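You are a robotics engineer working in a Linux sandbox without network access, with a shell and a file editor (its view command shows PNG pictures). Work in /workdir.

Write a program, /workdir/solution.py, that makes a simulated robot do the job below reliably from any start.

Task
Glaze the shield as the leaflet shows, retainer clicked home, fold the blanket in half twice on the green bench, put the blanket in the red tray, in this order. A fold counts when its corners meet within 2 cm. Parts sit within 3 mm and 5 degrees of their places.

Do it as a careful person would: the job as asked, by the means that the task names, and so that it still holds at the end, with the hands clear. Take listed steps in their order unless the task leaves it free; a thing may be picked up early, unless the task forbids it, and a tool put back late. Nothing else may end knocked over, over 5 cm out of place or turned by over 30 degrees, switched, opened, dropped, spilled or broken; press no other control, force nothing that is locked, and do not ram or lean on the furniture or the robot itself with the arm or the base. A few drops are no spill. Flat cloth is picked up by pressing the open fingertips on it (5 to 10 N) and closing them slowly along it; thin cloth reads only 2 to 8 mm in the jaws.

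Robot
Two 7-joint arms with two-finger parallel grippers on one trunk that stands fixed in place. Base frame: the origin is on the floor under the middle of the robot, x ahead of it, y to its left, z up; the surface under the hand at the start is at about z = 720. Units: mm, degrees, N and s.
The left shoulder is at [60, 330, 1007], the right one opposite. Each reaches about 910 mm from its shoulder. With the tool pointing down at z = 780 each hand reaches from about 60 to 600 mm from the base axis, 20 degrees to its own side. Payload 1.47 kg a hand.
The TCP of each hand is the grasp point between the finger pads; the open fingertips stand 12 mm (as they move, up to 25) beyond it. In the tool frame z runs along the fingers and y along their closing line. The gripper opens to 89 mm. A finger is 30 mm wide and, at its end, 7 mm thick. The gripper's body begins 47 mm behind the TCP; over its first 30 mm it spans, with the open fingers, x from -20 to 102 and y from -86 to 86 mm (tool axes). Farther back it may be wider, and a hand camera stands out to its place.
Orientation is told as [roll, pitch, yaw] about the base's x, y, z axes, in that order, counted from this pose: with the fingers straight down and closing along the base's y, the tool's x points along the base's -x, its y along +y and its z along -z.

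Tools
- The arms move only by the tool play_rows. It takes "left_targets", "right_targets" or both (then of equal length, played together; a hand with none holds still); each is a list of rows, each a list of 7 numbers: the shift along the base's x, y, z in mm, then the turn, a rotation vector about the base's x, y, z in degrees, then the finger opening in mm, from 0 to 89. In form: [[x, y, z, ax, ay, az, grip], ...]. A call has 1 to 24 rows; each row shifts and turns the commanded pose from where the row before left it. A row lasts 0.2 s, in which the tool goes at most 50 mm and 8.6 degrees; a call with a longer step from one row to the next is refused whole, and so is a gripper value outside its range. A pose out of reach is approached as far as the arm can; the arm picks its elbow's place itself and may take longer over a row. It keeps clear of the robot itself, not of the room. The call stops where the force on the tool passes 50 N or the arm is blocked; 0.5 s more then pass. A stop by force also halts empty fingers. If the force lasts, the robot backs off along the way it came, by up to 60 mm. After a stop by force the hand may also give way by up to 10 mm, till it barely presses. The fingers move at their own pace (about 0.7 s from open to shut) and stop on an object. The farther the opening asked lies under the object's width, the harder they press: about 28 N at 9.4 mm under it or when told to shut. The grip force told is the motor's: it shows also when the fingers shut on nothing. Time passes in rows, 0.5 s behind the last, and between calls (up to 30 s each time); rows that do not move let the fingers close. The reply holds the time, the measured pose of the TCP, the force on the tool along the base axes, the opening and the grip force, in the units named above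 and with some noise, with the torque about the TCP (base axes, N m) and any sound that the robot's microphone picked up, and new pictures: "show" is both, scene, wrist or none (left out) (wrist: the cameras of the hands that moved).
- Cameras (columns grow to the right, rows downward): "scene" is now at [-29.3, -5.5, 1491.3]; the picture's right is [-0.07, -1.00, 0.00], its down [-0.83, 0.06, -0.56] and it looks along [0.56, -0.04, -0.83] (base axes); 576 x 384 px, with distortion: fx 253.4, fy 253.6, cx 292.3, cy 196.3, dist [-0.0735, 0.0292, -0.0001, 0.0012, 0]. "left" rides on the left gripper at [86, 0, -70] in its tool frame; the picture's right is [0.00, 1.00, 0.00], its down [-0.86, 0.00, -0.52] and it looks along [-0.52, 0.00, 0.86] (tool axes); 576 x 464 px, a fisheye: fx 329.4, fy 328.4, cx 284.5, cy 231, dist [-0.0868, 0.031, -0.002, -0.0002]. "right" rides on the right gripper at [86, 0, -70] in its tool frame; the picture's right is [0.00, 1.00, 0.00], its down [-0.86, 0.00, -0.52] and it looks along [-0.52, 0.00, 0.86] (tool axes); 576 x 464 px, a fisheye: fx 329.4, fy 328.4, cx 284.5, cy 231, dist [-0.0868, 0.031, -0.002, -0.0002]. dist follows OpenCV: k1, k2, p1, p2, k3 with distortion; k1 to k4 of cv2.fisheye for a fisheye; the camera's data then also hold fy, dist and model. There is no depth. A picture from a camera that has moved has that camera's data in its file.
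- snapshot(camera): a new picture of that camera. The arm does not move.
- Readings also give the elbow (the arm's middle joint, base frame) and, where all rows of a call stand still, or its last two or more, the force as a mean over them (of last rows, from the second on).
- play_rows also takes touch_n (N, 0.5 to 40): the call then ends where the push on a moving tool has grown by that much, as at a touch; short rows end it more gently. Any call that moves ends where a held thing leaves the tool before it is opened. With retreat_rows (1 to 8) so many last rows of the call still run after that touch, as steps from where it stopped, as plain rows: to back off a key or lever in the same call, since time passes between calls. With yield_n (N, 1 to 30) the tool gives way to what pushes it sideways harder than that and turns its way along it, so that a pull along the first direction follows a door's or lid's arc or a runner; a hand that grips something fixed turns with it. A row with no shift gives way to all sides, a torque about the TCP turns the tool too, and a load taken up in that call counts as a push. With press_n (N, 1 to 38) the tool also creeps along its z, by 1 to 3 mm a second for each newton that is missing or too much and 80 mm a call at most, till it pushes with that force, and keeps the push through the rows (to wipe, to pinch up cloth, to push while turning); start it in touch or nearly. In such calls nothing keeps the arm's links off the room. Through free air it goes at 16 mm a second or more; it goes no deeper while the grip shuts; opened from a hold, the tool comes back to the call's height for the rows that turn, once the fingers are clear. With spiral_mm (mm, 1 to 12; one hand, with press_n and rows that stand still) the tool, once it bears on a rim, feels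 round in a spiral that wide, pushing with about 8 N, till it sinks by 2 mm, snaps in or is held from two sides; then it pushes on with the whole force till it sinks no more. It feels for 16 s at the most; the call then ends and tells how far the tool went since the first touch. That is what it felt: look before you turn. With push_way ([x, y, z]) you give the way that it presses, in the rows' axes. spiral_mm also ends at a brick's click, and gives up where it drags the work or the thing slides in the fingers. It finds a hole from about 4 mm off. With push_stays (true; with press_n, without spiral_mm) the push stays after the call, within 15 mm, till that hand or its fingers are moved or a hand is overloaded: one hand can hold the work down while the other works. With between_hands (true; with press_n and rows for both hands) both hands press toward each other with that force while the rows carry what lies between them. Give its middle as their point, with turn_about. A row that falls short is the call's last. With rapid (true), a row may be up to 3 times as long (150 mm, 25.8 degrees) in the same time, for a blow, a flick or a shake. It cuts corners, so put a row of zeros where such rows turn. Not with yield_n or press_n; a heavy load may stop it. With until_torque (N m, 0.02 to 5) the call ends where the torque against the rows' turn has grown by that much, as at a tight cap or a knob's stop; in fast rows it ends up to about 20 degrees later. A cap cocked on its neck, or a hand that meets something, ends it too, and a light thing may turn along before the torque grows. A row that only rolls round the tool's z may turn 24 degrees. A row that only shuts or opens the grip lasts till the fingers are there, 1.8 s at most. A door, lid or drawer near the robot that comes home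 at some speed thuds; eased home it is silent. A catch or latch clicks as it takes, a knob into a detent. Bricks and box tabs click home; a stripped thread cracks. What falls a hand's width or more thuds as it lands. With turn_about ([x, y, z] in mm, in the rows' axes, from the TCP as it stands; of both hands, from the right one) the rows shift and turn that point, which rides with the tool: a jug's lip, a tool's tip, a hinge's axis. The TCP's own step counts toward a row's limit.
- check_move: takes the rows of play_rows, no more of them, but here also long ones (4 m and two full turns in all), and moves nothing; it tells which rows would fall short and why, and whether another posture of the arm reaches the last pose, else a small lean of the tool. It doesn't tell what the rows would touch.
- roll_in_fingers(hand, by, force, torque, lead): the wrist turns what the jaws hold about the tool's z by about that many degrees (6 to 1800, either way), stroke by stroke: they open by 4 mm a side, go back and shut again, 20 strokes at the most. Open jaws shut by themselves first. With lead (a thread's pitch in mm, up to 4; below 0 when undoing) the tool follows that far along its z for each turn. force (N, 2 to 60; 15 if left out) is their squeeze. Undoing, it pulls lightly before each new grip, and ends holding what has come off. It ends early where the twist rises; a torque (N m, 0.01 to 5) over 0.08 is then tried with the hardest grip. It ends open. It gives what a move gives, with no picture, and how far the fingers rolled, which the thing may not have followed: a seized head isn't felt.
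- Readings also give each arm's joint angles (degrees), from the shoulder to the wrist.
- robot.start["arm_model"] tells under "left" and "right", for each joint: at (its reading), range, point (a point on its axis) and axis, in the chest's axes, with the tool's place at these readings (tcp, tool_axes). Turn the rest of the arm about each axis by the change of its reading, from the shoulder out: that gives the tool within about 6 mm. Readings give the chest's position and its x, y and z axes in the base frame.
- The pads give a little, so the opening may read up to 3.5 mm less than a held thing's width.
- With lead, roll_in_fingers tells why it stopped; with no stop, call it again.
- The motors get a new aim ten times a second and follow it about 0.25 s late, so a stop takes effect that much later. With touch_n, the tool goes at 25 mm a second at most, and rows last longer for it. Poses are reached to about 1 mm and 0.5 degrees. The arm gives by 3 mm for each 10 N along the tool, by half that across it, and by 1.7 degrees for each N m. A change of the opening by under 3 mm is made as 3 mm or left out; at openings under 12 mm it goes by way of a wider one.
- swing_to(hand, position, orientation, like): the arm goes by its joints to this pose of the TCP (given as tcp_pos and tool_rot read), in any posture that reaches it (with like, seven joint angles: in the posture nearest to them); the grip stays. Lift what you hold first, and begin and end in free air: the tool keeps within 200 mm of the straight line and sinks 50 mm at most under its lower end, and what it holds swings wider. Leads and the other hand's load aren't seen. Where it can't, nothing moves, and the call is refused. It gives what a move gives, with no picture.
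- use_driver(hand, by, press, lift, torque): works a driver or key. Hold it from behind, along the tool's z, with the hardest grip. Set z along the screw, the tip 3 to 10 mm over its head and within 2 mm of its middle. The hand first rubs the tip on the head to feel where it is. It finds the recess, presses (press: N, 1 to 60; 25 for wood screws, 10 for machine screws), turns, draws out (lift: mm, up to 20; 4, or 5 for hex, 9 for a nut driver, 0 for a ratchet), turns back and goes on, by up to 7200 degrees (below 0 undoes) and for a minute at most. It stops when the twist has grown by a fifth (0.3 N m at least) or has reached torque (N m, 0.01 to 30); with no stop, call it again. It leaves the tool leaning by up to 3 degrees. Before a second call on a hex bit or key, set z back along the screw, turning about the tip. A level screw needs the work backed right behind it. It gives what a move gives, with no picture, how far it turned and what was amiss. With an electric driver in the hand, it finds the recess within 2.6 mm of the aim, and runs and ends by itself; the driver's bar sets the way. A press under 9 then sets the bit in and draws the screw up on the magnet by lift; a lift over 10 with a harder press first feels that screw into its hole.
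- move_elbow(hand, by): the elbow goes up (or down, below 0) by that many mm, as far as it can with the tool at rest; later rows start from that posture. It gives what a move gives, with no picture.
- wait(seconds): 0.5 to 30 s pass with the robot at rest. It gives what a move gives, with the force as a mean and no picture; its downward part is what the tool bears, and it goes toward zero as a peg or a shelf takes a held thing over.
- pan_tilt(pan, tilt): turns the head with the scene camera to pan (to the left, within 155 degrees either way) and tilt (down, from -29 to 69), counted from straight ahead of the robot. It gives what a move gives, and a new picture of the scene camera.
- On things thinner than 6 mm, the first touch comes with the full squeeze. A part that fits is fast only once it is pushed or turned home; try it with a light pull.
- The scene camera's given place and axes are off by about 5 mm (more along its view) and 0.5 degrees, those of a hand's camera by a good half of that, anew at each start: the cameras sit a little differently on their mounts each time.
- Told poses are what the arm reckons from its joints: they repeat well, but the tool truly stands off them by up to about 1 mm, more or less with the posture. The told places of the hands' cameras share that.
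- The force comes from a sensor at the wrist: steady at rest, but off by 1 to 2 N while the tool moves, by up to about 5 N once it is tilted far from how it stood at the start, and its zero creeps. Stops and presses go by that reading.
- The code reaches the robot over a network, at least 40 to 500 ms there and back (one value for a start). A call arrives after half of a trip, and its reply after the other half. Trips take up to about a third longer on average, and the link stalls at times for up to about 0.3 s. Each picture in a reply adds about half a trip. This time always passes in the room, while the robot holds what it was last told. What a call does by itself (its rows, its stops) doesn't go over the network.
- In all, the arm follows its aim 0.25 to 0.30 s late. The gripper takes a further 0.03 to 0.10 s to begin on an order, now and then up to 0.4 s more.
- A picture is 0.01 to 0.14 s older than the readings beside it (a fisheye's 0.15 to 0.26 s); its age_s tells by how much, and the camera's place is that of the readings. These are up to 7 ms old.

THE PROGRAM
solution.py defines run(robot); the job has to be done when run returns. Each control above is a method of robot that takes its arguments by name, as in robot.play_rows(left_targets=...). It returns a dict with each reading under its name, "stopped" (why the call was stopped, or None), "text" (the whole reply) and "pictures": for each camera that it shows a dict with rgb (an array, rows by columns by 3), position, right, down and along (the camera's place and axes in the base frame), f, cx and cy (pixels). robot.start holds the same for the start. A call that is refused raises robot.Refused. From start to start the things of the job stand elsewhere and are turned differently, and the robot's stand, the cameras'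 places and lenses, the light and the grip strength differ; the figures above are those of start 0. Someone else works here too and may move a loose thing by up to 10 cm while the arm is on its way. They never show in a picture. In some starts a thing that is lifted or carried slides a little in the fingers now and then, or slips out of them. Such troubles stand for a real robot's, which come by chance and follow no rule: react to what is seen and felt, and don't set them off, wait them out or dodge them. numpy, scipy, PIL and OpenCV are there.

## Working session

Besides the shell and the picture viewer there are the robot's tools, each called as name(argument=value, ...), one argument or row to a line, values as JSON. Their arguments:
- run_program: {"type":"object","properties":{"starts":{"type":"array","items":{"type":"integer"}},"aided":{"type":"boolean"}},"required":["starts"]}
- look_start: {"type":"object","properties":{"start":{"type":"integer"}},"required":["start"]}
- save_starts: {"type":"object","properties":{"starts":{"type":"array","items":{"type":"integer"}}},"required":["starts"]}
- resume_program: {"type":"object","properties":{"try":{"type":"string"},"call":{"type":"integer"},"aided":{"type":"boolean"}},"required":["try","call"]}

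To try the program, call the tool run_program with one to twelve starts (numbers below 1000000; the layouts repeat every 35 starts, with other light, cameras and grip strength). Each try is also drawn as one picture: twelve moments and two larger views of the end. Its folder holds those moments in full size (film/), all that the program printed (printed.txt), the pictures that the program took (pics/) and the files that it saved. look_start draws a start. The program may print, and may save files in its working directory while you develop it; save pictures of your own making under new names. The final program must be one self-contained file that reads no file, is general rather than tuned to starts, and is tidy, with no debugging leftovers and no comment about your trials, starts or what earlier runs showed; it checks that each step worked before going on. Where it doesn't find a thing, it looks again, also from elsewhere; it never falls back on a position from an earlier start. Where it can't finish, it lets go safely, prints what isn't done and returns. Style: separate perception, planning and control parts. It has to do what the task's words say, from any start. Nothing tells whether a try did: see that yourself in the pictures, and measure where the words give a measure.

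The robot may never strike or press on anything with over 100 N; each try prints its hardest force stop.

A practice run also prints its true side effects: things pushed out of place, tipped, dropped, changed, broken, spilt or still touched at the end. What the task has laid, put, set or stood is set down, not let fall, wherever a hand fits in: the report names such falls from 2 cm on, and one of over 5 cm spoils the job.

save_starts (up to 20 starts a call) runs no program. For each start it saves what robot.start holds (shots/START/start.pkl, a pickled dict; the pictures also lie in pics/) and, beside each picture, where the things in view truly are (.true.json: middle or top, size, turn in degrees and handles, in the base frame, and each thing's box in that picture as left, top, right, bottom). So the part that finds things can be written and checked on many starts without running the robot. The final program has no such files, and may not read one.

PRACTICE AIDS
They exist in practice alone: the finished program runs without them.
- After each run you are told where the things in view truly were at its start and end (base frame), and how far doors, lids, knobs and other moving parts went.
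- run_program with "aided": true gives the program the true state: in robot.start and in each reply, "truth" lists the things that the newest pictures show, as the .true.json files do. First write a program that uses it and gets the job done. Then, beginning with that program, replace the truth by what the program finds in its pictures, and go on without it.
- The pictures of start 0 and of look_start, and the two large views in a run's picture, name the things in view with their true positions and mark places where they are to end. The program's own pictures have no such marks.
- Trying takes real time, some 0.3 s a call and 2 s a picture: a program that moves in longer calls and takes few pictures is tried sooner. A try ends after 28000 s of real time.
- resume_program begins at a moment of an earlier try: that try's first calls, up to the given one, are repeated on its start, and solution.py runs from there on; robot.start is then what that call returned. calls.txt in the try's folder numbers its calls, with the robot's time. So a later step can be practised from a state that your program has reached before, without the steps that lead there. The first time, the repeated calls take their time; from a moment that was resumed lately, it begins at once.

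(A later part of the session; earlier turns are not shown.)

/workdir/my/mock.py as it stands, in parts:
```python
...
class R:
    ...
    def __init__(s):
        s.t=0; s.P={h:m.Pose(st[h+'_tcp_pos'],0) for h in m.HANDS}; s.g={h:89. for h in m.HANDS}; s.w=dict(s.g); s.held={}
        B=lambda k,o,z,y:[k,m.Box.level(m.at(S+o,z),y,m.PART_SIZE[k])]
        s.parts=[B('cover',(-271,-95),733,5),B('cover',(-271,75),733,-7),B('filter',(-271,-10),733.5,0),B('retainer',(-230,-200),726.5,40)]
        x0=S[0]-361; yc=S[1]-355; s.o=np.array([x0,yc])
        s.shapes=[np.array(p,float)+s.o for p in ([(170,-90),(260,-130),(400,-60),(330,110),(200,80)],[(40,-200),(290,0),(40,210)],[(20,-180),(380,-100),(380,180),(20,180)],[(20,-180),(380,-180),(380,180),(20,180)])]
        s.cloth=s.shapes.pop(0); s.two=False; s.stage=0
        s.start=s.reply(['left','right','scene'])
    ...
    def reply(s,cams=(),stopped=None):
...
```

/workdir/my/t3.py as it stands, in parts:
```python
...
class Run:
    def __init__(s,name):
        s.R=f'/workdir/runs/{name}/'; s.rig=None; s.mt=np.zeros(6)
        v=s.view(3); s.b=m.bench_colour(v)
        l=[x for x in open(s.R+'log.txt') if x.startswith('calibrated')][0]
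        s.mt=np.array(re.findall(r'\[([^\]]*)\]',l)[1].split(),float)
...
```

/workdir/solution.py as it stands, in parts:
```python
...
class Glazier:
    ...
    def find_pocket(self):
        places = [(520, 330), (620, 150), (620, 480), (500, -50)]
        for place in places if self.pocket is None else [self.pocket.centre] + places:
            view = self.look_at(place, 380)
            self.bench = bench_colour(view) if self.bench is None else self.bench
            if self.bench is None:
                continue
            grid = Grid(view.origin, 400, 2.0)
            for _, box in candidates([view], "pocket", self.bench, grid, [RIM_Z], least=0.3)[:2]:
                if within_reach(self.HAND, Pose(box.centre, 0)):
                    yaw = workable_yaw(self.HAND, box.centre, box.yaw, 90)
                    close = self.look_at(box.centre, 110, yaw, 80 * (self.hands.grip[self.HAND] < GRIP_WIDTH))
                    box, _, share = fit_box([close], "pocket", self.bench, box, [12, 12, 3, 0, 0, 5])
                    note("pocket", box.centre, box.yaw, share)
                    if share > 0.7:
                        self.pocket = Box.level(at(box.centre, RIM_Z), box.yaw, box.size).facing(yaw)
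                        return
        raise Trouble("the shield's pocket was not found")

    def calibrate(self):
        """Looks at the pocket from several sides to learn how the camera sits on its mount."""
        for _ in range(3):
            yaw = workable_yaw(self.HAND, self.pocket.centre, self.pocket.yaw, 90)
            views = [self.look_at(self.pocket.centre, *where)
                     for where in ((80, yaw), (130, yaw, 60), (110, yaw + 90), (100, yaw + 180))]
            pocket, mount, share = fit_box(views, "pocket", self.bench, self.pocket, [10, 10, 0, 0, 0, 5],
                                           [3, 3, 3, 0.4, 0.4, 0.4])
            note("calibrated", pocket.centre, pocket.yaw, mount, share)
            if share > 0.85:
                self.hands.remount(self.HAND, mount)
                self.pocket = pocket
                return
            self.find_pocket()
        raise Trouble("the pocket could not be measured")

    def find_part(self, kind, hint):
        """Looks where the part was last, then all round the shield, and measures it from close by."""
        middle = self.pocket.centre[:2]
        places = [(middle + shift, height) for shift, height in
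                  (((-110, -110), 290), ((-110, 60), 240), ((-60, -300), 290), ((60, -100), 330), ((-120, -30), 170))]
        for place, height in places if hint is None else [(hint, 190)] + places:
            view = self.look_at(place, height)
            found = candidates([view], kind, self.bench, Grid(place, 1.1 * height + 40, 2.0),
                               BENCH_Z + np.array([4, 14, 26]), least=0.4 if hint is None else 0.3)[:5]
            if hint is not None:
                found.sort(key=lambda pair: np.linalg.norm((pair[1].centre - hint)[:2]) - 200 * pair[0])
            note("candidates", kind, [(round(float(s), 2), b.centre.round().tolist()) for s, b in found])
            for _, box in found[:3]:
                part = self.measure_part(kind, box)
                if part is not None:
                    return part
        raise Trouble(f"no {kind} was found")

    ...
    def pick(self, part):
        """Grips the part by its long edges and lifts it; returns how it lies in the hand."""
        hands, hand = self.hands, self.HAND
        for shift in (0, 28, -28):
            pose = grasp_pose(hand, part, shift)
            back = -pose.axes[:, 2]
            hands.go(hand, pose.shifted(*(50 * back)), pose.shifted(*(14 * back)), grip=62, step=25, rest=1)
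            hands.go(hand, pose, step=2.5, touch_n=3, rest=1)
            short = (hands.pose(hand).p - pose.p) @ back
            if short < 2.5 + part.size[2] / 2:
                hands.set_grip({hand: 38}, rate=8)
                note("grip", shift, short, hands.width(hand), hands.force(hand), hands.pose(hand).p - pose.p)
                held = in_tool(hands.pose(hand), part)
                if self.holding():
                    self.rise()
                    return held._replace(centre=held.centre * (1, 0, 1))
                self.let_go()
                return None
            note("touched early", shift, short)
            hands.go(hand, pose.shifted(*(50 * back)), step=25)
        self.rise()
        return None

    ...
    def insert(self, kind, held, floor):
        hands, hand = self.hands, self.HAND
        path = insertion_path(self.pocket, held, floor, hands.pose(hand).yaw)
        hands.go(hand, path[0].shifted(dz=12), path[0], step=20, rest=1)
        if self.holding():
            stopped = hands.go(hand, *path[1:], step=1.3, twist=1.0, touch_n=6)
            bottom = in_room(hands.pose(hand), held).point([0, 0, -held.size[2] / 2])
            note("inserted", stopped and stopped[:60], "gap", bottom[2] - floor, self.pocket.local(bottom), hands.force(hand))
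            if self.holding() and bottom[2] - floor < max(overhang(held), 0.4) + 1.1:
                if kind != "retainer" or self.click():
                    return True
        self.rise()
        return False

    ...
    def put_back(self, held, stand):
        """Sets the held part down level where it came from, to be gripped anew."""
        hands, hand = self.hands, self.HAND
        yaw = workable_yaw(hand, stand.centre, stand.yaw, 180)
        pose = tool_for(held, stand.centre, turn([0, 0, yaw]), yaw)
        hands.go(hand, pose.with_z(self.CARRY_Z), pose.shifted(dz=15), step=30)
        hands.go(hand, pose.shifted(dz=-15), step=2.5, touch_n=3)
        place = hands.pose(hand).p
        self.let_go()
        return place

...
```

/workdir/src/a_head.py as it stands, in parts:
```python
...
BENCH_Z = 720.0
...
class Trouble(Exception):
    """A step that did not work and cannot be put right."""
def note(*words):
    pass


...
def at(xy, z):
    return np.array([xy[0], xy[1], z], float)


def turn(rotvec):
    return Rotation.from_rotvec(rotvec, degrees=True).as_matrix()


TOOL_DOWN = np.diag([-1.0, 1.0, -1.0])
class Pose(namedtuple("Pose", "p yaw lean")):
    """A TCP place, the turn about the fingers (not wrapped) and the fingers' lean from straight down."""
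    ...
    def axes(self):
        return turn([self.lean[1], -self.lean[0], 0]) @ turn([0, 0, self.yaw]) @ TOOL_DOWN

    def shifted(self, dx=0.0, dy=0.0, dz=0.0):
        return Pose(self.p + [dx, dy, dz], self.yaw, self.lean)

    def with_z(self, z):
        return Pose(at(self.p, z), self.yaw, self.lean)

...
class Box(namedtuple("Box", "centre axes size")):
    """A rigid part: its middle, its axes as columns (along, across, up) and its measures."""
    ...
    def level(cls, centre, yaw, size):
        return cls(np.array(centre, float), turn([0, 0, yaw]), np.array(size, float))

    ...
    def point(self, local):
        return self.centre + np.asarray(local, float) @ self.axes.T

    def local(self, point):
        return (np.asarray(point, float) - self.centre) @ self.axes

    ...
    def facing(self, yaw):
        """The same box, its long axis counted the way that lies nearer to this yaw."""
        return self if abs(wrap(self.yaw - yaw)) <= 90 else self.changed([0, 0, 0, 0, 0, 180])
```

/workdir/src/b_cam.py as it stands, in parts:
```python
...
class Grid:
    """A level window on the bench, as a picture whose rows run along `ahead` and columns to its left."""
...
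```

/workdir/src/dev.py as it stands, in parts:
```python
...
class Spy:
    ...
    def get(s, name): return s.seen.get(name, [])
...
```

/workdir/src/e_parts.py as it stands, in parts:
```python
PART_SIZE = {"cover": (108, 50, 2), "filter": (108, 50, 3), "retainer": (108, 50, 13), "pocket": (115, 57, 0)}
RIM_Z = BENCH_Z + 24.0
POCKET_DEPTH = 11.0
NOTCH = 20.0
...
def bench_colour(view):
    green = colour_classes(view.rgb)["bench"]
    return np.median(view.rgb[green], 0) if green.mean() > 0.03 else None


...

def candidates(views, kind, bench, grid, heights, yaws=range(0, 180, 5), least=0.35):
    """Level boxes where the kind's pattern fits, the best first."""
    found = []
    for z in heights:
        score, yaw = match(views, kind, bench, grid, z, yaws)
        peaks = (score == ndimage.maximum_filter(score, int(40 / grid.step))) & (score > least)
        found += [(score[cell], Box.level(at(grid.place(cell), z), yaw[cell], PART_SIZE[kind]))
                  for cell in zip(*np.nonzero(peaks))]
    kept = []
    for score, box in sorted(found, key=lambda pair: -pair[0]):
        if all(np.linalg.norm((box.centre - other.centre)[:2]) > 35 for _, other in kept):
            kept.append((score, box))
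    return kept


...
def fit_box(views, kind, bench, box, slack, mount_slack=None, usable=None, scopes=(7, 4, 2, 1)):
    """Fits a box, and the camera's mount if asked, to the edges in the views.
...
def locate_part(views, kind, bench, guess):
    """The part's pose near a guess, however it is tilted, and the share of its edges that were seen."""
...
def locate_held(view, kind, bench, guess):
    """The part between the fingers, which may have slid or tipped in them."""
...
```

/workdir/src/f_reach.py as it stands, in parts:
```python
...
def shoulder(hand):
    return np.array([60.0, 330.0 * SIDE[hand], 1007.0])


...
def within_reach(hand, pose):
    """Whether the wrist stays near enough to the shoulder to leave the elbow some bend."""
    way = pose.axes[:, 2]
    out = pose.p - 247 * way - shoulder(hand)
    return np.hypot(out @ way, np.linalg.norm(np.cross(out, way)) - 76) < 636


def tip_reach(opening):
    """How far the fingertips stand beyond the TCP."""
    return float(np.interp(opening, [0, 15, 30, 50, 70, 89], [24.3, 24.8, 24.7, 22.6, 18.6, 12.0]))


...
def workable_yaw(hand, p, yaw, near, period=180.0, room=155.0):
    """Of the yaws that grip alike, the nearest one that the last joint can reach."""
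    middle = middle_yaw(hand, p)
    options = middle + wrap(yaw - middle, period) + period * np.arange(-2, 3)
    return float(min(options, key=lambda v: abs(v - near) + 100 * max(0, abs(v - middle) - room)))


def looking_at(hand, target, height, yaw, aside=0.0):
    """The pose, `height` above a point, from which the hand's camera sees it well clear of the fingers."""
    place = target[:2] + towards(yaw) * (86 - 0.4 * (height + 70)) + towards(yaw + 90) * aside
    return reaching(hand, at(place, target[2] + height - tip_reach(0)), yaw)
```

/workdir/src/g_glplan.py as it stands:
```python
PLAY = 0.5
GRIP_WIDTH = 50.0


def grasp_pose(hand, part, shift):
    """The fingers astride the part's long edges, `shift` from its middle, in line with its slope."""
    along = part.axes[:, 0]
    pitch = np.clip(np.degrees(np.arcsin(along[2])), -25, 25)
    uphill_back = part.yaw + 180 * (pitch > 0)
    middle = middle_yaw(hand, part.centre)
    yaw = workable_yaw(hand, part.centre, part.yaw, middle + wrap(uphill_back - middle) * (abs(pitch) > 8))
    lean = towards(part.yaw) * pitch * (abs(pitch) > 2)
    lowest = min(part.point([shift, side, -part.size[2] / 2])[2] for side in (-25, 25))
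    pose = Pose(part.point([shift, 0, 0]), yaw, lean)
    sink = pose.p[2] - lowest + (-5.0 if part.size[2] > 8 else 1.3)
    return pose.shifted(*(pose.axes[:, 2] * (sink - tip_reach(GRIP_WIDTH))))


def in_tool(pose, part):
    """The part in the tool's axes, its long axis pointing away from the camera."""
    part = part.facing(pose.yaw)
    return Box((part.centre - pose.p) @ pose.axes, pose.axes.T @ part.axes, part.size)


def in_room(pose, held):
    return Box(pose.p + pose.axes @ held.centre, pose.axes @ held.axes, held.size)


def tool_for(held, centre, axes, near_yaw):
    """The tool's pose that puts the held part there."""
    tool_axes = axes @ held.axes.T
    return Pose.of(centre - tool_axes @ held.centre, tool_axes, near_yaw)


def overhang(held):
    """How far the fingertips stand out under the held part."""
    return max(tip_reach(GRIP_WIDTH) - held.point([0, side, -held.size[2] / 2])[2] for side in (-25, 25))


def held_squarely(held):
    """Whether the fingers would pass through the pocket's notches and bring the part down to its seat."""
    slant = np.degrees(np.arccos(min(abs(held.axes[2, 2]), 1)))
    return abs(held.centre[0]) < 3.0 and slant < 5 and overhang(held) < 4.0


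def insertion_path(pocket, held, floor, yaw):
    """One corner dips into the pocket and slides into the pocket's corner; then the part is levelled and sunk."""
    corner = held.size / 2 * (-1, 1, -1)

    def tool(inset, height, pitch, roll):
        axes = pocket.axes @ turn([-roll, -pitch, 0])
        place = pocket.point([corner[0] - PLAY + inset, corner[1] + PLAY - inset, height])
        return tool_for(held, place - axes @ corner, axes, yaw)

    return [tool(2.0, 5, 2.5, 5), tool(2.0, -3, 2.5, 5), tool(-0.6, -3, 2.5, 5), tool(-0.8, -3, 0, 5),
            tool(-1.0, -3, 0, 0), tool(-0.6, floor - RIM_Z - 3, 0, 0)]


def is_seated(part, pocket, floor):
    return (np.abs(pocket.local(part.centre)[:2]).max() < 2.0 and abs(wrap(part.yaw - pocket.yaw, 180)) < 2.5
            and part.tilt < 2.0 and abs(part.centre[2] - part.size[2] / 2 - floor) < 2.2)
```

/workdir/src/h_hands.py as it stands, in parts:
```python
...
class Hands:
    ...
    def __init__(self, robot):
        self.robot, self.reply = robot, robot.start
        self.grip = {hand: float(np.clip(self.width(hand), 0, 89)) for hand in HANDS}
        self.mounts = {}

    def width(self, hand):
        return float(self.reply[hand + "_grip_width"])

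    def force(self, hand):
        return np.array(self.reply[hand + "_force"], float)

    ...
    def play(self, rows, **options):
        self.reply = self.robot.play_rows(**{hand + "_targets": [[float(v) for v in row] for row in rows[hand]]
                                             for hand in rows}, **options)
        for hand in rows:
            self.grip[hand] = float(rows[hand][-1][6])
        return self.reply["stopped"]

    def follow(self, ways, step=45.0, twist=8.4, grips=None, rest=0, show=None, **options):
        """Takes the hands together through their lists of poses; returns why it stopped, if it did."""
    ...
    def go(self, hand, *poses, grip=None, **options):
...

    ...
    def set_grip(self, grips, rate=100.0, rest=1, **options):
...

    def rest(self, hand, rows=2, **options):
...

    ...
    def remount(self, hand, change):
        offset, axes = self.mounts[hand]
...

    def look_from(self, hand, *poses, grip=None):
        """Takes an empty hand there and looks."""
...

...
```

```bash
cd /workdir && python3 - <<'E'
p='src/g_glplan.py'; s=open(p).read()
s=s.replace('''GRIP_WIDTH = 50.0
''','''GRIP_WIDTH = 50.0
FINGER_HALF = 15.0
''')
s=s.replace('''def grasp_pose(hand, part, shift):''','''def grasp_shifts(part, pocket):
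    """Places along the part to grip it, first those where the fingertips pass the pocket's walls."""
    half = pocket.size[:2] / 2 - 1.5
    wall = [(x, side * half[1], 0) for x in np.arange(-half[0], half[0], 1.0) for side in (-1, 1) if abs(x) > NOTCH]
    wall += [(side * half[0], y, 0) for y in np.arange(-half[1], half[1], 1.0) for side in (-1, 1)]
    wall = part.local(pocket.point(wall))

    def merit(shift):
        gaps = np.maximum.reduce([np.abs(wall[:, 0] - shift) - FINGER_HALF, np.abs(np.abs(wall[:, 1]) - 31) - 7.5,
                                  -4 - wall[:, 2]])
        return min(gaps.min(), 2.5) - 0.03 * abs(shift)

    shifts = []
    for shift in sorted(range(-40, 41, 2), key=merit, reverse=True):
        if all(abs(shift - other) > 20 for other in shifts):
            shifts.append(shift)
    return shifts


def grasp_pose(hand, part, shift):''')
s=s.replace("(-5.0 if part.size[2] > 8 else 1.3)","(-5.0 if part.size[2] > 8 else 2.0)")
s=s.replace("overhang(held) < 4.0","overhang(held) < 4.3")
s=s.replace("tool(-0.6, floor - RIM_Z - 3, 0, 0)]","tool(-0.6, floor - 3, 0, 0)]")
s=s[:s.index("\n\ndef is_seated")]
open(p,'w').write(s)

p='src/h_hands.py'; s=open(p).read()
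s=s.replace('''        self.mounts = {}
''','''        self.mounts, self.sounds = {}, []
''')
s=s.replace('''        for hand in rows:
            self.grip[hand] = float(rows[hand][-1][6])
''','''        for hand in rows:
            self.grip[hand] = float(rows[hand][-1][6])
        if self.reply.get("heard"):
            self.sounds.append(str(self.reply["heard"]))
''')
open(p,'w').write(s)
E
cat > src/i_glaze.py <<'E'


class Glazier:
    """Fills the shield's pocket with the left hand. Heights in the pocket are counted from its rim."""

    HAND = "left"
    ORDER = ("cover", "filter", "cover", "retainer")
    CARRY_Z = BENCH_Z + 82

    def __init__(self, hands):
        self.hands, self.bench, self.pocket = hands, None, None
        self.rim_z = RIM_Z

    def glaze(self):
        self.find_pocket()
        self.calibrate_camera()
        self.calibrate_fingers()
        floor = -POCKET_DEPTH
        for kind in self.ORDER:
            floor = self.fit_part(kind, floor)

    def fit_part(self, kind, floor):
        """Brings one part to its seat, from wherever it lies or falls; returns the new height of the stack."""
        stand, hint, in_the_way = None, None, False
        for attempt in range(12):
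            part = self.find_part(kind, hint, in_the_way)
            stand = part if stand is None else stand
            held = self.pick(part, attempt)
            hint = part.centre if held is None else self.deliver(kind, held, floor, stand)
            note("ATTEMPT", kind, attempt, held is not None, hint)
            in_the_way = False
            if np.linalg.norm(self.pocket.local(hint)[:2]) < 100:
                if hint is not self.pocket.centre:
                    self.check_pocket()
                rise = self.feel_stack() - floor
                note("RISE", kind, rise)
                if kind == "retainer" and abs(rise - PART_SIZE[kind][2]) < 2.5:
                    if self.clicked() or self.press_home():
                        return floor + rise
                elif abs(rise - PART_SIZE[kind][2]) < 1.0:
                    self.rise()
                    return floor + rise
                in_the_way = rise > 1.0
                self.rise()
        raise Trouble(f"the {kind} would not go into the shield")

    def holding(self):
        return 43 < self.hands.width(self.HAND) < 54 and self.hands.grip[self.HAND] < 43

    def clicked(self):
        return any(word in sound for sound in self.hands.sounds for word in ("snap", "click"))

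    def pocket_yaw(self):
        yaw = workable_yaw(self.HAND, self.pocket.centre, self.pocket.yaw, 90)
        self.pocket = self.pocket.facing(yaw)
        return yaw

    def look_at(self, target, height, yaw=180.0, aside=0.0):
        pose = looking_at(self.HAND, at(target, BENCH_Z), height, yaw, aside)
        if self.holding():
            self.hands.go(self.HAND, pose, rest=3, show="wrist")
            return self.hands.view(self.HAND)
        return self.hands.look_from(self.HAND, pose, grip=max(self.hands.grip[self.HAND], 60))

    def measure_pocket(self, guess):
        yaw = workable_yaw(self.HAND, guess.centre, guess.yaw, 90)
        view = self.look_at(guess.centre, 110, yaw, 80 * self.holding())
        box, _, share = fit_box([view], "pocket", self.bench, guess, [12, 12, 3 * (self.pocket is None), 0, 0, 5])
        note("pocket", box.centre, box.yaw, share)
        return Box.level(at(box.centre, self.rim_z), box.yaw, box.size).facing(yaw), share

    def find_pocket(self):
        places = [(520, 330), (620, 150), (620, 480), (500, -50)]
        for place in places if self.pocket is None else [self.pocket.centre] + places:
            view = self.look_at(place, 380 if self.pocket is None else 200, aside=80 * self.holding())
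            self.bench = bench_colour(view) if self.bench is None else self.bench
            if self.bench is None:
                continue
            for _, box in candidates([view], "pocket", self.bench, Grid(view.origin, 400, 2.0), [self.rim_z],
                                     least=0.25)[:2]:
                if within_reach(self.HAND, Pose(box.centre, 0)):
                    box, share = self.measure_pocket(box)
                    if share > (0.7 if self.pocket is None else 0.45):
                        self.pocket = box
                        return
        raise Trouble("the shield's pocket was not found")

    def check_pocket(self):
        """Makes sure that the pocket, which a part may partly hide, is still in its place."""
        box, share = self.measure_pocket(self.pocket)
        if share > 0.7:
            self.pocket = box
        elif share < 0.25:
            self.find_pocket()

    def calibrate_camera(self):
        """Looks at the pocket from several sides to learn how the camera sits on its mount."""
        for _ in range(3):
            yaw = self.pocket_yaw()
            views = [self.look_at(self.pocket.centre, *where)
                     for where in ((130, yaw, 60), (110, yaw + 90), (100, yaw + 180), (80, yaw))]
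            pocket, mount, share = fit_box(views, "pocket", self.bench, self.pocket, [10, 10, 0, 0, 0, 5],
                                           [3, 3, 3, 0.4, 0.4, 0.4])
            note("calibrated", pocket.centre, pocket.yaw, mount, share)
            if share > 0.85:
                self.hands.remount(self.HAND, mount)
                self.pocket = pocket
                return
            self.find_pocket()
        raise Trouble("the pocket could not be measured")

    def calibrate_fingers(self):
        """Feels the empty pocket's ledge, so that the camera and the fingertips count heights alike."""
        for _ in range(3):
            error = self.feel_stack() + POCKET_DEPTH
            self.rise()
            note("fingers", error)
            if abs(error) < 4.5:
                self.rim_z += error
                self.pocket = self.pocket._replace(centre=at(self.pocket.centre, self.rim_z))
                self.hands.remount(self.HAND, np.r_[self.hands.mounts[self.HAND][1] @ (0, 0, -error), 0, 0, 0])
                return
            self.find_pocket()
        raise Trouble("the pocket's ledge could not be felt")

    def feel_stack(self):
        """Sets the fingertips on the margins of what lies in the pocket and returns its height."""
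        hands, hand = self.hands, self.HAND
        rim = Pose(self.pocket.centre, self.pocket_yaw()).shifted(dz=tip_reach(40))
        above = hands.pose(hand).p[2] - rim.p[2]
        hands.go(hand, rim.shifted(dz=np.clip(above, 4, 22) if above < 15 else 22), step=25)
        hands.set_grip({hand: 40}, rest=0)
        hands.go(hand, rim.shifted(dz=-POCKET_DEPTH - 6), step=3, touch_n=3, rest=2)
        pose = hands.pose(hand)
        note("felt", pose.p - rim.p, hands.width(hand), hands.force(hand))
        return pose.p[2] - tip_reach(hands.width(hand)) - self.rim_z

    def find_part(self, kind, hint, on_pocket):
        """Looks where the part was last, then all round the shield, and measures it from close by."""
        middle = self.pocket.centre[:2]
        places = [(middle + shift, height) for shift, height in
                  (((-110, -110), 290), ((-110, 60), 240), ((-60, -300), 290), ((60, -100), 330), ((-120, -30), 170))]
        if hint is not None:
            places = [(hint, 190), (hint, 130)] + places
        for place, height in places:
            view = self.look_at(place, height)
            found = candidates([view], kind, self.bench, Grid(place, 1.1 * height + 40, 2.0),
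                               BENCH_Z + np.array([4, 14, 26]), least=0.4 if hint is None else 0.25)
            found = [(score, box) for score, box in found[:8] if self.may_lie(box, on_pocket, 10)]
            if hint is not None:
                found.sort(key=lambda pair: np.linalg.norm((pair[1].centre - hint)[:2]) - 200 * pair[0])
            note("candidates", kind, [(round(float(s), 2), b.centre.round().tolist()) for s, b in found[:4]])
            for _, box in found[:3]:
                part = self.measure_part(kind, box)
                if part is not None and self.may_lie(part, on_pocket, 0):
                    return part
        raise Trouble(f"no {kind} was found")

    def may_lie(self, box, on_pocket, doubt):
        """Whether a part can lie there, given whether the fingers felt one in the pocket's way."""
        off = np.linalg.norm(self.pocket.local(box.centre)[:2])
        reachable = np.linalg.norm(box.centre[:2] - shoulder(self.HAND)[:2]) > 200
        return off < 85 + doubt if on_pocket else off > 15 - doubt and reachable

    def measure_part(self, kind, box):
        yaw = workable_yaw(self.HAND, box.centre, box.yaw, 180)
        views = [self.look_at(box.centre, box.centre[2] - BENCH_Z + 105, yaw, aside) for aside in (-35, 35)]
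        part, share = locate_part(views, kind, self.bench, box)
        note("measured", kind, None if part is None else (part.centre, round(part.yaw, 1), round(part.tilt, 1)), share)
        return part if share > 0.6 else None

    def pick(self, part, attempt):
        """Grips the part by its long edges and lifts it; returns how it lies in the hand."""
        hands, hand = self.hands, self.HAND
        shifts = grasp_shifts(part, self.pocket)
        for shift in np.roll(shifts, -(attempt // 2) * (attempt % 2)):
            pose = grasp_pose(hand, part, shift)
            back = -pose.axes[:, 2]
            hands.go(hand, pose.shifted(*(45 * back)), pose.shifted(*(12 * back)), grip=60, step=25, rest=1)
            touched = hands.go(hand, pose, step=2.5, touch_n=3, rest=1)
            short = (hands.pose(hand).p - pose.p) @ back
            if short < 1.5 + part.size[2] / 2:
                hands.set_grip({hand: 38}, rate=6, **({"press_n": 8} if touched else {}))
                note("grip", shift, bool(touched), short, hands.width(hand), hands.force(hand), hands.pose(hand).p - pose.p)
                held = in_tool(hands.pose(hand), part)
                if self.holding():
                    self.rise()
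                    return held._replace(centre=held.centre * (1, 0, 1))
                self.let_go()
                return None
            note("touched early", shift, short)
            hands.go(hand, pose.shifted(*(45 * back)), step=25)
        self.rise()
        return None

    def rise(self):
        pose = self.hands.pose(self.HAND)
        self.hands.go(self.HAND, pose.with_z(max(pose.p[2] + 20, self.CARRY_Z)), step=25)

    def let_go(self):
        self.hands.set_grip({self.HAND: 58}, rate=10)
        self.rise()

    def deliver(self, kind, held, floor, stand):
        """Takes a held part into the pocket, or back to its stand; returns where it left the hand."""
        for _ in range(3):
            held = self.carry(kind, held)
            if not self.holding():
                return self.hands.pose(self.HAND).p
            if not held_squarely(held):
                break
            if self.insert(kind, held, floor):
                self.hands.set_grip({self.HAND: 58}, rate=10)
                pose = self.hands.pose(self.HAND)
                self.pocket = self.pocket._replace(centre=at(in_room(pose, held).centre, self.rim_z))
                self.hands.go(self.HAND, pose.with_z(self.rim_z + tip_reach(40) + 4 + 10 * (kind == "retainer")))
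                return self.pocket.centre
            self.rise()
        return self.put_back(held, stand) if self.holding() else self.hands.pose(self.HAND).p

    def carry(self, kind, held):
        """Brings the part over the pocket and measures both."""
        for _ in range(3):
            yaw = self.pocket_yaw()
            if self.holding():
                self.hands.go(self.HAND, Pose(at(self.pocket.point([36, 0, 0]), self.CARRY_Z), yaw),
                              step=35, rest=3, show="wrist")
            if not self.holding():
                break
            view, pose = self.hands.view(self.HAND), self.hands.pose(self.HAND)
            part, share = locate_held(view, kind, self.bench, in_room(pose, held))
            held = in_tool(pose, part) if share > 0.5 else held
            pocket, _, seen = fit_box([view], "pocket", self.bench, self.pocket, [6, 6, 0, 0, 0, 2],
                                      usable=lambda marks: marks[:, 0] < -NOTCH)
            note("carry", held.centre, Rotation.from_matrix(TOOL_DOWN @ held.axes).as_rotvec(degrees=True), share,
                 "over", overhang(held), "pocket", pocket.centre - self.pocket.centre, pocket.yaw, seen)
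            if seen > 0.7:
                self.pocket = pocket
            if seen > 0.7 or not held_squarely(held):
                break
            self.find_pocket()
        return held

    def insert(self, kind, held, floor):
        """Lowers the held part into the pocket; tells whether it came down between the walls."""
        hands, hand = self.hands, self.HAND
        path = insertion_path(self.pocket, held, floor, hands.pose(hand).yaw)
        hands.go(hand, path[0].shifted(dz=10), path[0], step=20, rest=1)
        if not self.holding():
            return False
        stopped = hands.go(hand, *path[1:], step=1.4, twist=1.1, touch_n=6)
        bottom = self.pocket.local(in_room(hands.pose(hand), held).point([0, 0, -held.size[2] / 2]))
        note("inserted", stopped and stopped[:60], "gap", bottom[2] - floor, bottom, hands.force(hand))
        if not self.holding() or bottom[2] > min(floor + max(overhang(held), 1.0) + 2.5, -1.0):
            return False
        if kind == "retainer":
            self.press_home()
        return True

    def press_home(self):
        self.hands.sounds.clear()
        self.hands.rest(self.HAND, 14, press_n=35)
        note("press", self.hands.force(self.HAND), self.hands.sounds)
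        return self.clicked()

    def put_back(self, held, stand):
        """Sets the held part down level where it came from, to be gripped anew."""
        hands, hand = self.hands, self.HAND
        yaw = workable_yaw(hand, stand.centre, stand.yaw, 180)
        pose = tool_for(held, stand.centre, turn([0, 0, yaw]), yaw)
        for goal, options in ((pose.with_z(self.CARRY_Z), dict(step=30)), (pose.shifted(dz=15), dict(step=30)),
                              (pose.shifted(dz=-15), dict(step=2.5, touch_n=3))):
            if self.holding():
                hands.go(hand, goal, **options)
        place = hands.pose(hand).p
        self.let_go()
        return place
E
cat src/d_outline.py; cat src/old/ex4.py; cat my/mock.py
```

```text
Vertex = namedtuple("Vertex", "xy inward angle blunt runs index")


class Outline:
    """The blanket's outline on the bench, with its corners and straight edges."""

    SPACING = 2.0

    def __init__(self, view, grid, allowed=True, z=BENCH_Z + 2):
        self.grid, self.top = grid, view.top(grid, z)
        classes = colour_classes(self.top)
        mask = cv2.morphologyEx((classes["cloth"] & allowed).astype(np.uint8), cv2.MORPH_OPEN, disc(2.0 / grid.step))
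        self.mask = ndimage.binary_fill_holes(largest_blob(mask > 0))
        self.area = self.mask.sum() * grid.step ** 2
        self.rim, self.seen, self.vertices = np.zeros((0, 2)), np.zeros(0, bool), []
        if self.area > 300:
            self.centre = grid.xy[self.mask].mean(0)
            self._trace(classes["bench"] | classes["red"] | classes["mat"])
            self._find_vertices()

    def _trace(self, ground):
        contours = cv2.findContours(self.mask.astype(np.uint8), cv2.RETR_EXTERNAL, cv2.CHAIN_APPROX_NONE)[0]
        rim = ndimage.gaussian_filter1d(self.grid.place(max(contours, key=len)[:, 0, ::-1]), 1.0, axis=0, mode="wrap")
        if cv2.contourArea(rim.astype(np.float32), oriented=True) < 0:
            rim = rim[::-1]
        closed = np.vstack([rim, rim[:1]])
        length = np.r_[0, np.cumsum(np.linalg.norm(np.diff(closed, axis=0), axis=1))]
        marks = np.arange(0, length[-1], self.SPACING)
        self.rim = np.column_stack([np.interp(marks, length, closed[:, k]) for k in (0, 1)])
        gap = ndimage.distance_transform_edt(~ndimage.binary_opening(ground)) * self.grid.step
        self.seen = ndimage.map_coordinates(gap, self.grid.cell(self.rim).T, order=1) < 9

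    def stretch(self, index, first, last):
        """Rim points from `first` to `last` mm beyond the rim point `index`."""
        steps = np.linspace(first, last, int(abs(last - first) / self.SPACING) + 1) / self.SPACING
        return self.rim[(index + np.round(steps).astype(int)) % len(self.rim)]

    def run(self, index, way, slack=7.0):
        """How far the rim goes on straight from a rim point."""
        points = self.stretch(index, 0, way * min(420, len(self.rim) * self.SPACING / 2)) - self.rim[index]
        for count in range(8, len(points), 2):
            bow = np.abs(points[:count] @ across(unit(points[count]))).max()
            if bow > slack or not self.seen[(index + way * count) % len(self.rim)]:
                break
        return float(np.linalg.norm(points[min(count, len(points) - 1) - 2]))

    def _find_vertices(self):
        back, ahead = (np.roll(self.rim, way * 11, 0) - self.rim for way in (1, -1))
        bend = wrap(np.degrees(np.arctan2(ahead[:, 1], ahead[:, 0]) - np.arctan2(-back[:, 1], -back[:, 0])))
        peaks = (bend == ndimage.maximum_filter1d(bend, 25, mode="wrap")) & (bend > 28)
        for index in np.flatnonzero(peaks & (ndimage.uniform_filter1d(self.seen * 1.0, 17, mode="wrap") > 0.8)):
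            lines = [fit_line(self.stretch(index, way * 8, way * 44)) for way in (-1, 1)]
            angle = (heading(lines[0][1]) - heading(lines[1][1])) % 360
            meet = cross_lines(*lines) if 30 < angle < 150 else self.rim[index]
            blunt = float(np.linalg.norm(meet - self.rim[index]))
            self.vertices.append(Vertex(meet if blunt < 5 else self.rim[index],
                                        towards(heading(lines[1][1]) + angle / 2), angle, blunt,
                                        (self.run(index, -1), self.run(index, 1)), index))

    def between(self, a, b):
        """The rim from vertex a to vertex b, going round to the left."""
        return self.stretch(a.index, 0, (b.index - a.index) % len(self.rim) * self.SPACING)


def fit_line(points):
    """A point of the best line, and its direction from the first point to the last."""
    middle = points.mean(0)
    way = np.linalg.svd(points - middle, full_matrices=False)[2][0]
    return middle, way if way @ (points[-1] - points[0]) >= 0 else -way


def cross_lines(first, second):
    (p, u), (q, v) = first, second
    return p + u * ((q - p) @ across(v)) / (u @ across(v))


class Outline:
    def __init__(self, view, grid, allowed=None):
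        self.grid = grid; self.top = view.top(grid, BENCH_Z + 2)
        c = colour_classes(self.top)
        m = c['cloth'] if allowed is None else c['cloth'] & allowed
        m = cv2.morphologyEx(m.astype(np.uint8), cv2.MORPH_OPEN, disc(1)) > 0
        self.mask = ndimage.binary_fill_holes(largest_blob(m)); self.bench = c['bench']
        cs = cv2.findContours(self.mask.astype(np.uint8), cv2.RETR_EXTERNAL, cv2.CHAIN_APPROX_NONE)[0]
        self.rim = grid.place(max(cs, key=len)[:, 0, ::-1])
    def corner(self, tip, r=45):
        near = np.linalg.norm(self.grid.xy - tip, axis=-1) < r
        return unit(self.grid.xy[near & self.mask].mean(0) - tip), 360 * (near & self.mask).sum() / near.sum(), 360 * (near & self.bench).sum() / near.sum()
    def save(self, name, marks=()):
        im = self.top.astype(np.uint8)[..., ::-1].copy()
        for p in self.grid.cell(self.rim).astype(int): im[p[0], p[1]] = (255, 255, 0)
        for m in marks: cv2.circle(im, tuple(int(v) for v in self.grid.cell(m)[::-1]), 4, (255, 0, 255), 1)
        cv2.imwrite(name, im[::-1, ::-1])

def peek(H, h, xy, z, yaw=None, grip=45):
    """camera above xy"""
    yaw = H.choose_yaw(h, xy, 0, 360, room=170) if yaw is None else yaw
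    p = at(xy + towards(yaw) * (86 - 0.3 * (z + 70 - 720)), z)
    lean = lean_to_reach(h, p)
    H.hurry(h, Pose(p, yaw, lean), grip=grip, rest=2)
    return H.look(h)

def pinch(H, h, tip, d, inside=32, opening=45, press=7):
    g = tip + d * inside
    yaw = H.choose_yaw(h, g, heading(d) - 90)
    H.hurry(h, Pose(at(g, 830), yaw), grip=opening, rest=1)
    H.go(h, Pose(at(g, 752), yaw), step=30)
    H.go(h, Pose(at(g, 738), yaw), step=5, touch_n=3)
    gs = list(np.linspace(opening, 0, 8)[1:]) + [0, 0]
    H.play({h: [[0, 0, 0.01, 0, 0, 0, v] for v in gs]}, press_n=press)
    H.go(h, H.pose(h).shifted(dz=40), step=20)
    note('pinch', h, g, 'w', H.width(h), H.robot.corners().astype(int).tolist())
    return H.width(h) > 0.8

def pinch_retry(H, h, tip, d, **k):
    for i in range(3):
        if pinch(H, h, tip, d, **k): return True
        H.set_grip({h: 45}); k['inside'] = k.get('inside', 32) + 6
    raise Trouble('pinch')

def reach(h, p, yaw, least=0): return Pose(p, yaw, lean_to_reach(h, p, least))

def experiment(robot):
    H = Hands(robot); S = robot.shield(); yc = S[1] - 355; x0 = S[0] - 361
    grid = Grid([x0 + 220, yc], (260, 300), 1.5)
    allowed = (grid.xy[..., 1] < S[1] - 125) & (grid.xy[..., 0] > x0)
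    H.swing('left', Pose([380, 380, 1050], 90)); H.swing('right', Pose([400, -150, 1100], 0))
    c = np.array(robot.get('blanket')[0]['centre'][:2])
    o = Outline(peek(H, 'right', c, 1080), grid, allowed)
    best = None
    for t in o.rim[::3]:
        d, a, b = o.corner(t)
        if np.linalg.norm(t - shoulder('right')[:2]) < 690 and a + b > 330 and t[1] > S[1] - 590 + 45 and (best is None or a < best[0]): best = (a, t, d)
    a, t, d = best; o.save('o1.png', [t, *robot.corners()]); note('first', t, a)
    pinch_retry(H, 'right', t, d)
    xm = x0 + 130; y = H.pose('right').yaw; y = H.choose_yaw('right', [xm, yc], y, 1, room=120)
    H.go('right', reach('right', [xm, yc + 100, 1000], y), reach('right', [xm, yc + 130, 1290], y), rest=3); H.look('scene')
    note('hang P', robot.corners().astype(int).tolist(), H.pose('right').p)
    H.go('right', reach('right', [xm, yc + 130, 1230], y), reach('right', [xm, yc - 260, 880], y), step=35)
    o = Outline(peek(H, 'left', np.array([xm, yc + 40]), 960, yaw=H.choose_yaw('left', [xm, yc], -45, 360, room=180) if False else 0), grid, allowed)
    t = o.rim[np.argmax(np.linalg.norm(o.rim - [xm, yc - 200], axis=1) * (o.rim[:, 1] > yc - 100))]; d, a, b = o.corner(t); o.save('o2.png', [t, *robot.corners()]); note('A', t, a, robot.corners().astype(int).tolist())
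    pinch_retry(H, 'left', t, d)
    diag = START % 2 == 0
    if diag:
        H.set_grip({'right': 45}); H.hurry('right', Pose([400, yc - 300, 1050], -20))
        y = H.choose_yaw('left', [xm, yc], H.pose('left').yaw, 1, room=120)
        H.go('left', reach('left', [xm, yc - 60, 1000], y), reach('left', [xm, yc - 130, 1290], y), rest=3); H.look('scene')
        note('hang A', robot.corners().astype(int).tolist(), H.pose('left').p)
        H.go('left', reach('left', [xm, yc - 130, 1230], y), reach('left', [xm, yc + 230, 900], y), step=35)
        o = Outline(peek(H, 'right', np.array([xm, yc - 80]), 960, yaw=0), grid, allowed)
        t = o.rim[np.argmax(np.linalg.norm(o.rim - [xm, yc + 200], axis=1) * (o.rim[:, 1] < yc + 100))]; d, a, b = o.corner(t); o.save('o3.png', [t, *robot.corners()]); note('C', t, a, robot.corners().astype(int).tolist())
        pinch_retry(H, 'right', t, d)
    def stretch_lay(tag, span, hang):
        span = min(span, 430)
        ys = {h: H.choose_yaw(h, [xm + 100, yc + SIDE[h] * 200], H.pose(h).yaw, 1, room=140) for h in HANDS}
        xs = x0 + 330
        P = lambda h, x, z, s: reach(h, [x, yc + SIDE[h] * s / 2, z], ys[h])
        H.follow({h: [P(h, xs - 60, 950, span - 80), P(h, xs - 40, 760 + hang + 40, span - 10)] for h in HANDS}, rest=2)
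        H.follow({h: [P(h, xs - 40, 760 + hang + 40, span + 70)] for h in HANDS}, step=5, touch_n=3)
        span = H.pose('left').p[1] - H.pose('right').p[1]
        H.rest('left'); H.look('scene')
        note(tag, 'stretched', span, H.force('left'), H.force('right'), robot.corners().astype(int).tolist())
        span -= 6
        H.follow({h: [P(h, xs, 755 + hang, span), P(h, xs - 30, 715 + hang, span), P(h, x0 + 60, 790, span), P(h, x0 + 35, 760, span)] for h in HANDS}, step=35); H.look('scene')
        note(tag, 'laid', robot.corners().astype(int).tolist(), robot.get('blanket')[0]['lies_open'])
    stretch_lay('one', 400 if diag else 330, 270 if diag else 330)
    H.set_grip({'right': 45}); H.hurry('right', H.pose('right').with_z(900))
    o = Outline(peek(H, 'right', np.array([x0 + 230, yc - 40]), 1080, yaw=0), grid, allowed)
    t = o.rim[np.argmax(o.rim[:, 0] * (np.abs(o.rim[:, 1] - yc) < 200))]; d, a, b = o.corner(t); o.save('o4.png', [t, *robot.corners()]); note('B', t, a, robot.corners().astype(int).tolist())
    v = [dict(), dict(inside=55), dict(inside=55, press=3), dict(inside=12, opening=50), dict(inside=45, opening=30, press=4), dict(inside=36, press=3)][(START // 2) % 6] if diag else {}
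    note('variant', v)
    pinch_retry(H, 'right', t, d, **v)
    H.go('right', H.pose('right').shifted(dz=60)); H.look('right')
    note('lifted', robot.corners().astype(int).tolist())
    stretch_lay('two', 260, 350)
    H.set_grip({'right': 45, 'left': 45}); H.follow({h: [H.pose(h).with_z(900)] for h in HANDS})
    H.hurry('left', Pose([380, 380, 1050], 90))
    o = Outline(peek(H, 'right', np.array([x0 + 200, yc]), 1200, yaw=0), grid, allowed); o.save('o5.png', robot.corners())
    note('end', robot.corners().astype(int).tolist(), robot.get('blanket')[0]['lies_open'])
run = guarded(experiment)
"""crude mock robot for catching python errors: python3 mock.py [start]"""
import sys, os, numpy as np, cv2, json, importlib.util, pickle
from scipy.spatial.transform import Rotation as Ro
START=int(sys.argv[1]) if len(sys.argv)>1 else 0
d='/tmp/mock_start%d'%START; os.system('rm -rf %s; mkdir -p %s'%(d,d)); os.chdir(d)
sp=importlib.util.spec_from_file_location('s','/workdir/solution.py'); m=importlib.util.module_from_spec(sp); sp.loader.exec_module(m)
st=pickle.load(open('/workdir/shots/0/start.pkl','rb'))
S=np.array([[656,315],[756,465],[756,265]][START%3],float)
class Refused(Exception): pass
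def rect(c,yaw,l,w,z): return m.Box.level(m.at(c,z),yaw,(l,w,0)).point(np.array([[1,1,0],[-1,1,0],[-1,-1,0],[1,-1,0]])*[l/2,w/2,0])
class R:
    Refused=Refused
    def __init__(s):
        s.t=0; s.P={h:m.Pose(st[h+'_tcp_pos'],0) for h in m.HANDS}; s.g={h:89. for h in m.HANDS}; s.w=dict(s.g); s.held={}
        B=lambda k,o,z,y:[k,m.Box.level(m.at(S+o,z),y,m.PART_SIZE[k])]
        s.parts=[B('cover',(-271,-95),733,5),B('cover',(-271,75),733,-7),B('filter',(-271,-10),733.5,0),B('retainer',(-230,-200),726.5,40)]
        x0=S[0]-361; yc=S[1]-355; s.o=np.array([x0,yc])
        s.shapes=[np.array(p,float)+s.o for p in ([(170,-90),(260,-130),(400,-60),(330,110),(200,80)],[(40,-200),(290,0),(40,210)],[(20,-180),(380,-100),(380,180),(20,180)],[(20,-180),(380,-180),(380,180),(20,180)])]
        s.cloth=s.shapes.pop(0); s.two=False; s.stage=0
        s.start=s.reply(['left','right','scene'])
    def pic(s,c):
        d={k:v for k,v in st['pictures'][c].items()}
        if c!='scene':
            A=s.P[c].axes; d['position']=s.P[c].p+A@[86,0,-70]; d['right']=A@[0,1,0]; d['down']=A@[-.856,0,-.517]; d['along']=A@[-.517,0,.856]
        v=m.View(d); im=np.zeros(v.rgb.shape,np.uint8); im[:]=(120,105,88)
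        def poly(P,col,a=1):
            Q=np.concatenate([np.linspace(p,q,30) for p,q in zip(P,np.roll(P,-1,0))]); uv=v.project(Q)
            o=im.copy(); cv2.fillPoly(o,[np.round(np.clip(uv,-2000,2000)*16).astype(np.int32)],col,cv2.LINE_AA,4); im[:]=im*(1-a)+o*a
        poly(rect(S+(-11,-335),0,700,1200,720),(85,97,71)); poly(rect(S,0,380,230,722),(100,55,42)); poly(rect(S,0,362,205,745),(45,43,40))
        poly(rect(S+(-99,0),90,115,57,744),(115,108,95)); poly(rect(S+(-99,0),90,109,51,744),(95,50,38))
        poly(rect(S+(-271,-10),0,70,200,726),(150,105,65)); poly(rect(S+(-96,-725),0,270,270,724),(140,45,32)); poly(rect(S+(-96,-725),0,270,270,755),(140,45,32))
        poly(np.array([[S[0]+70,S[1]-781,720],[S[0]+70,S[1]-361,720],[S[0]+150,S[1]-361,985],[S[0]+150,S[1]-781,985]]),(200,195,180))
        cl=s.cloth
        if s.two and min(s.P[h].p[2] for h in m.HANDS)>1000:
            a,b=s.P['left'].p,s.P['right'].p; poly(np.array([a,b,b-[0,0,340],a-[0,0,340]]),(160,95,47))
        else:
            if s.two and s.stage>=3: cl=np.array([(10,-180),(250,-180),(250,180),(10,180)])+s.o
            poly(np.c_[cl,np.full(len(cl),722.)],(160,95,47))
        for k,b in sorted(s.parts,key=lambda p:p[1].centre[2]):
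            q=np.array([[1,1,1],[-1,1,1],[-1,-1,1],[1,-1,1]])*b.size/2
            if k=='retainer':
                for z in np.linspace(-1,1,6):
                    for c_,hs in (((0,21.5),(54,3.5)),((0,-21.5),(54,3.5)),((50.5,0),(3.5,25)),((-50.5,0),(3.5,25))): poly(b.point(np.array([[1,1,0],[-1,1,0],[-1,-1,0],[1,-1,0]])*[*hs,0]+[*c_,6.5*z]),(200,160,55))
            else: poly(b.point(q),(28,55,32) if k=='filter' else (115,130,135),1 if k=='filter' else .6)
        d['rgb']=im; return d
    def reply(s,cams=(),stopped=None):
        r=dict(time_s=s.t,stopped=stopped,text='click',pictures={c:s.pic(c) for c in cams},sound='click')
        for h in m.HANDS:
            P=s.P[h]; r[h+'_tcp_pos']=P.p.round(1).tolist(); r[h+'_tool_rot']=Ro.from_matrix(P.axes@m.TOOL_DOWN).as_euler('xyz',degrees=True).round(1).tolist()
            q7=m.SIDE[h]*(P.yaw-m.middle_yaw(h,P.p))
            if abs(q7)>176 and s.t>0: print('q7',h,round(q7),s.t)
            if not m.within_reach(h,P.shifted(*(-12*m.unit(P.p-m.shoulder(h))))): print('reach',h,P.p,s.t)
            r[h+'_joint angles']=[0]*6+[q7]; r[h+'_force']=[0,0,0]; r[h+'_grip_width']=s.w[h]; r[h+'_gripper_force']=0
        r['truth']=[dict(name='blanket tray',top=[S[0]-96,S[1]-725,724]),dict(name='blanket',own_corners=[[0,0,0]]*4,lies_open=0,top_z=0,centre=[*s.cloth.mean(0),0])]
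        return r
    def play_rows(s,left_targets=None,right_targets=None,show=None,rapid=False,touch_n=None,press_n=None,**k):
        T={h:t for h,t in (('left',left_targets),('right',right_targets)) if t is not None}; stop=None
        assert len({len(t) for t in T.values()})==1
        for h,rows in T.items():
            assert 1<=len(rows)<=24,len(rows)
            for r in rows:
                assert np.linalg.norm(r[:3])<=(150 if rapid else 50) and np.linalg.norm(r[3:6])<=(25.8 if rapid else 8.6) and 0<=r[6]<=89,r
                P=s.P[h]; s.P[h]=P=m.Pose.of(P.p+r[:3],m.turn(r[3:6])@P.axes,P.yaw); tip=P.p+P.axes[:,2]*m.tip_reach(s.w[h])
                if h in s.held and s.held[h]!='cloth': s.held[h][0][1]=m.in_room(P,s.held[h][1])
                if r[6]<s.g[h] and h not in s.held and tip[2]<760:
                    for p in s.parts:
                        if r[6]<50 and s.g[h]>=50 and np.linalg.norm(p[1].centre-tip)<10: s.held[h]=(p,m.in_tool(P,p[1]))
                    if r[6]<3: s.held[h]='cloth'; s.two=len(s.held)==2
                if r[6]>s.g[h] and h in s.held and r[6]>(50 if s.held[h]!='cloth' else 5):
                    if s.held.pop(h)=='cloth' and not s.held:
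                        s.stage+=1; s.two=False
                        if s.shapes: s.cloth=s.shapes.pop(0)
                        elif s.stage==4: s.cloth=np.array([(72,-180),(250,-180),(250,180),(72,180)])+s.o
                        elif s.stage==5: s.cloth=np.array([(72,0),(250,0),(250,178),(72,178)])*[1,np.sign(s.o[1])]+s.o
                        else: s.cloth=rect(S+(-96,-725),0,178,178,0)[:,:2]
                s.g[h]=r[6]; s.w[h]=r[6] if h not in s.held else 3.2 if s.held[h]=='cloth' else 50
                if tip[2]<722 and (touch_n or press_n): s.P[h]=P.shifted(dz=722-tip[2]); stop='touch' if touch_n else None
                elif tip[2]<718: print('ram',h,tip,s.t)
                if touch_n and h in s.held and s.held[h]!='cloth':
                    b=s.held[h][0][1]; fl=max([733]+[p[1].centre[2]+p[1].size[2]/2 for p in s.parts if p is not s.held[h][0] and np.linalg.norm((p[1].centre-b.centre)[:2])<9]); gap=b.centre[2]-b.size[2]/2-fl
                    if gap<0: s.P[h]=P.shifted(dz=-gap); s.held[h][0][1]=m.in_room(s.P[h],s.held[h][1]); stop='touch'
                if stop: break
        s.t+=.2*len(rows)+.7
        return s.reply(list(T) if show=='wrist' else ['scene'] if show=='scene' else list(T)+['scene'] if show=='both' else [],stop)
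    def swing_to(s,hand,position,orientation,like=None):
        s.P[hand]=m.Pose.of(position,Ro.from_euler('xyz',orientation,degrees=True).as_matrix()@m.TOOL_DOWN,m.middle_yaw(hand,position)+m.SIDE[hand]*like[6]); s.t+=3; return s.reply()
    def snapshot(s,camera): return dict(pictures={camera:s.pic(camera)},text='taken')
    def pan_tilt(s,pan,tilt): return s.reply(['scene'])
r=R(); m.run(r); print('time',r.t); os.system('cut -c1-220 log.txt | tail -%s'%(sys.argv[2] if len(sys.argv)>2 else 40))
```

```bash
cd /workdir && python3 - <<'E'
import sys; sys.path.insert(0,'my')
import cv2,numpy as np,os
rows=[]
for s in (0,1,2,3,5,7):
    ims=[]
    for k in ('o1','o4','o5'):
        f=f'runs/007_start{s}/{k}.png'
        im=cv2.imread(f) if os.path.exists(f) else np.zeros((347,401,3),np.uint8)
        ims.append(cv2.resize(im,(240,208)))
    rows.append(np.hstack(ims))
cv2.imwrite('my/o.png',np.hstack([np.vstack(rows[:3]),np.vstack(rows[3:])]))
E
ls shots | tr '\n' ' '; cat runs/007_start1/log.txt | cut -c1-220
```

```text
0 1 10 11 12 13 14 15 16 17 18 19 2 20 21 22 23 24 25 26 27 28 29 3 30 31 32 33 34 4 5 6 7 8 9 first [440.5  -7. ] 107.65
pinch right [456.9 -34.5] w 2.40 [[569, -10, 721], [670, -113, 721], [469, -205, 721], [445, -34, 743]]
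hang P [[449, 226, 972], [499, 27, 776], [450, 45, 918], [475, 107, 1252]] [ 475.    90.5 1288.9]
A [454.  62.] 138.16 [[492, -32, 722], [470, 23, 721], [417, -135, 721], [464, -297, 842]]
pinch left [451.6  30.1] w 2.40 [[495, -31, 727], [484, 26, 729], [419, -137, 721], [464, -297, 842]]
one stretched 399.10 [ 0.  -0.7 -0.2] [ 0.1  0.3 -0.1] [[690, -27, 836], [607, 155, 1075], [586, -9, 876], [625, -227, 1098]]
one laid [[640, 3, 721], [346, 146, 721], [535, -9, 721], [369, -227, 726]] 0.53
B [641.5   3.5] 97.91 [[640, 4, 721], [346, 146, 721], [534, -9, 721], [377, -234, 742]]
variant {}
pinch right [609.6   1.1] w 1.50 [[623, 20, 749], [345, 147, 721], [535, -6, 722], [400, -229, 742]]
lifted [[624, 21, 812], [345, 148, 721], [536, -3, 723], [434, -221, 742]]
two stretched 269.40 [ 0.1 -2.7 -0.4] [ 0.   2.1 -0.3] [[658, -182, 1127], [612, 95, 1092], [663, 105, 844], [628, -134, 759]]
two laid [[400, -180, 734], [342, 83, 721], [525, 79, 721], [635, -122, 721]] 0.47
end [[380, -192, 728], [409, 132, 723], [525, 78, 721], [635, -122, 721]] 0.54
```

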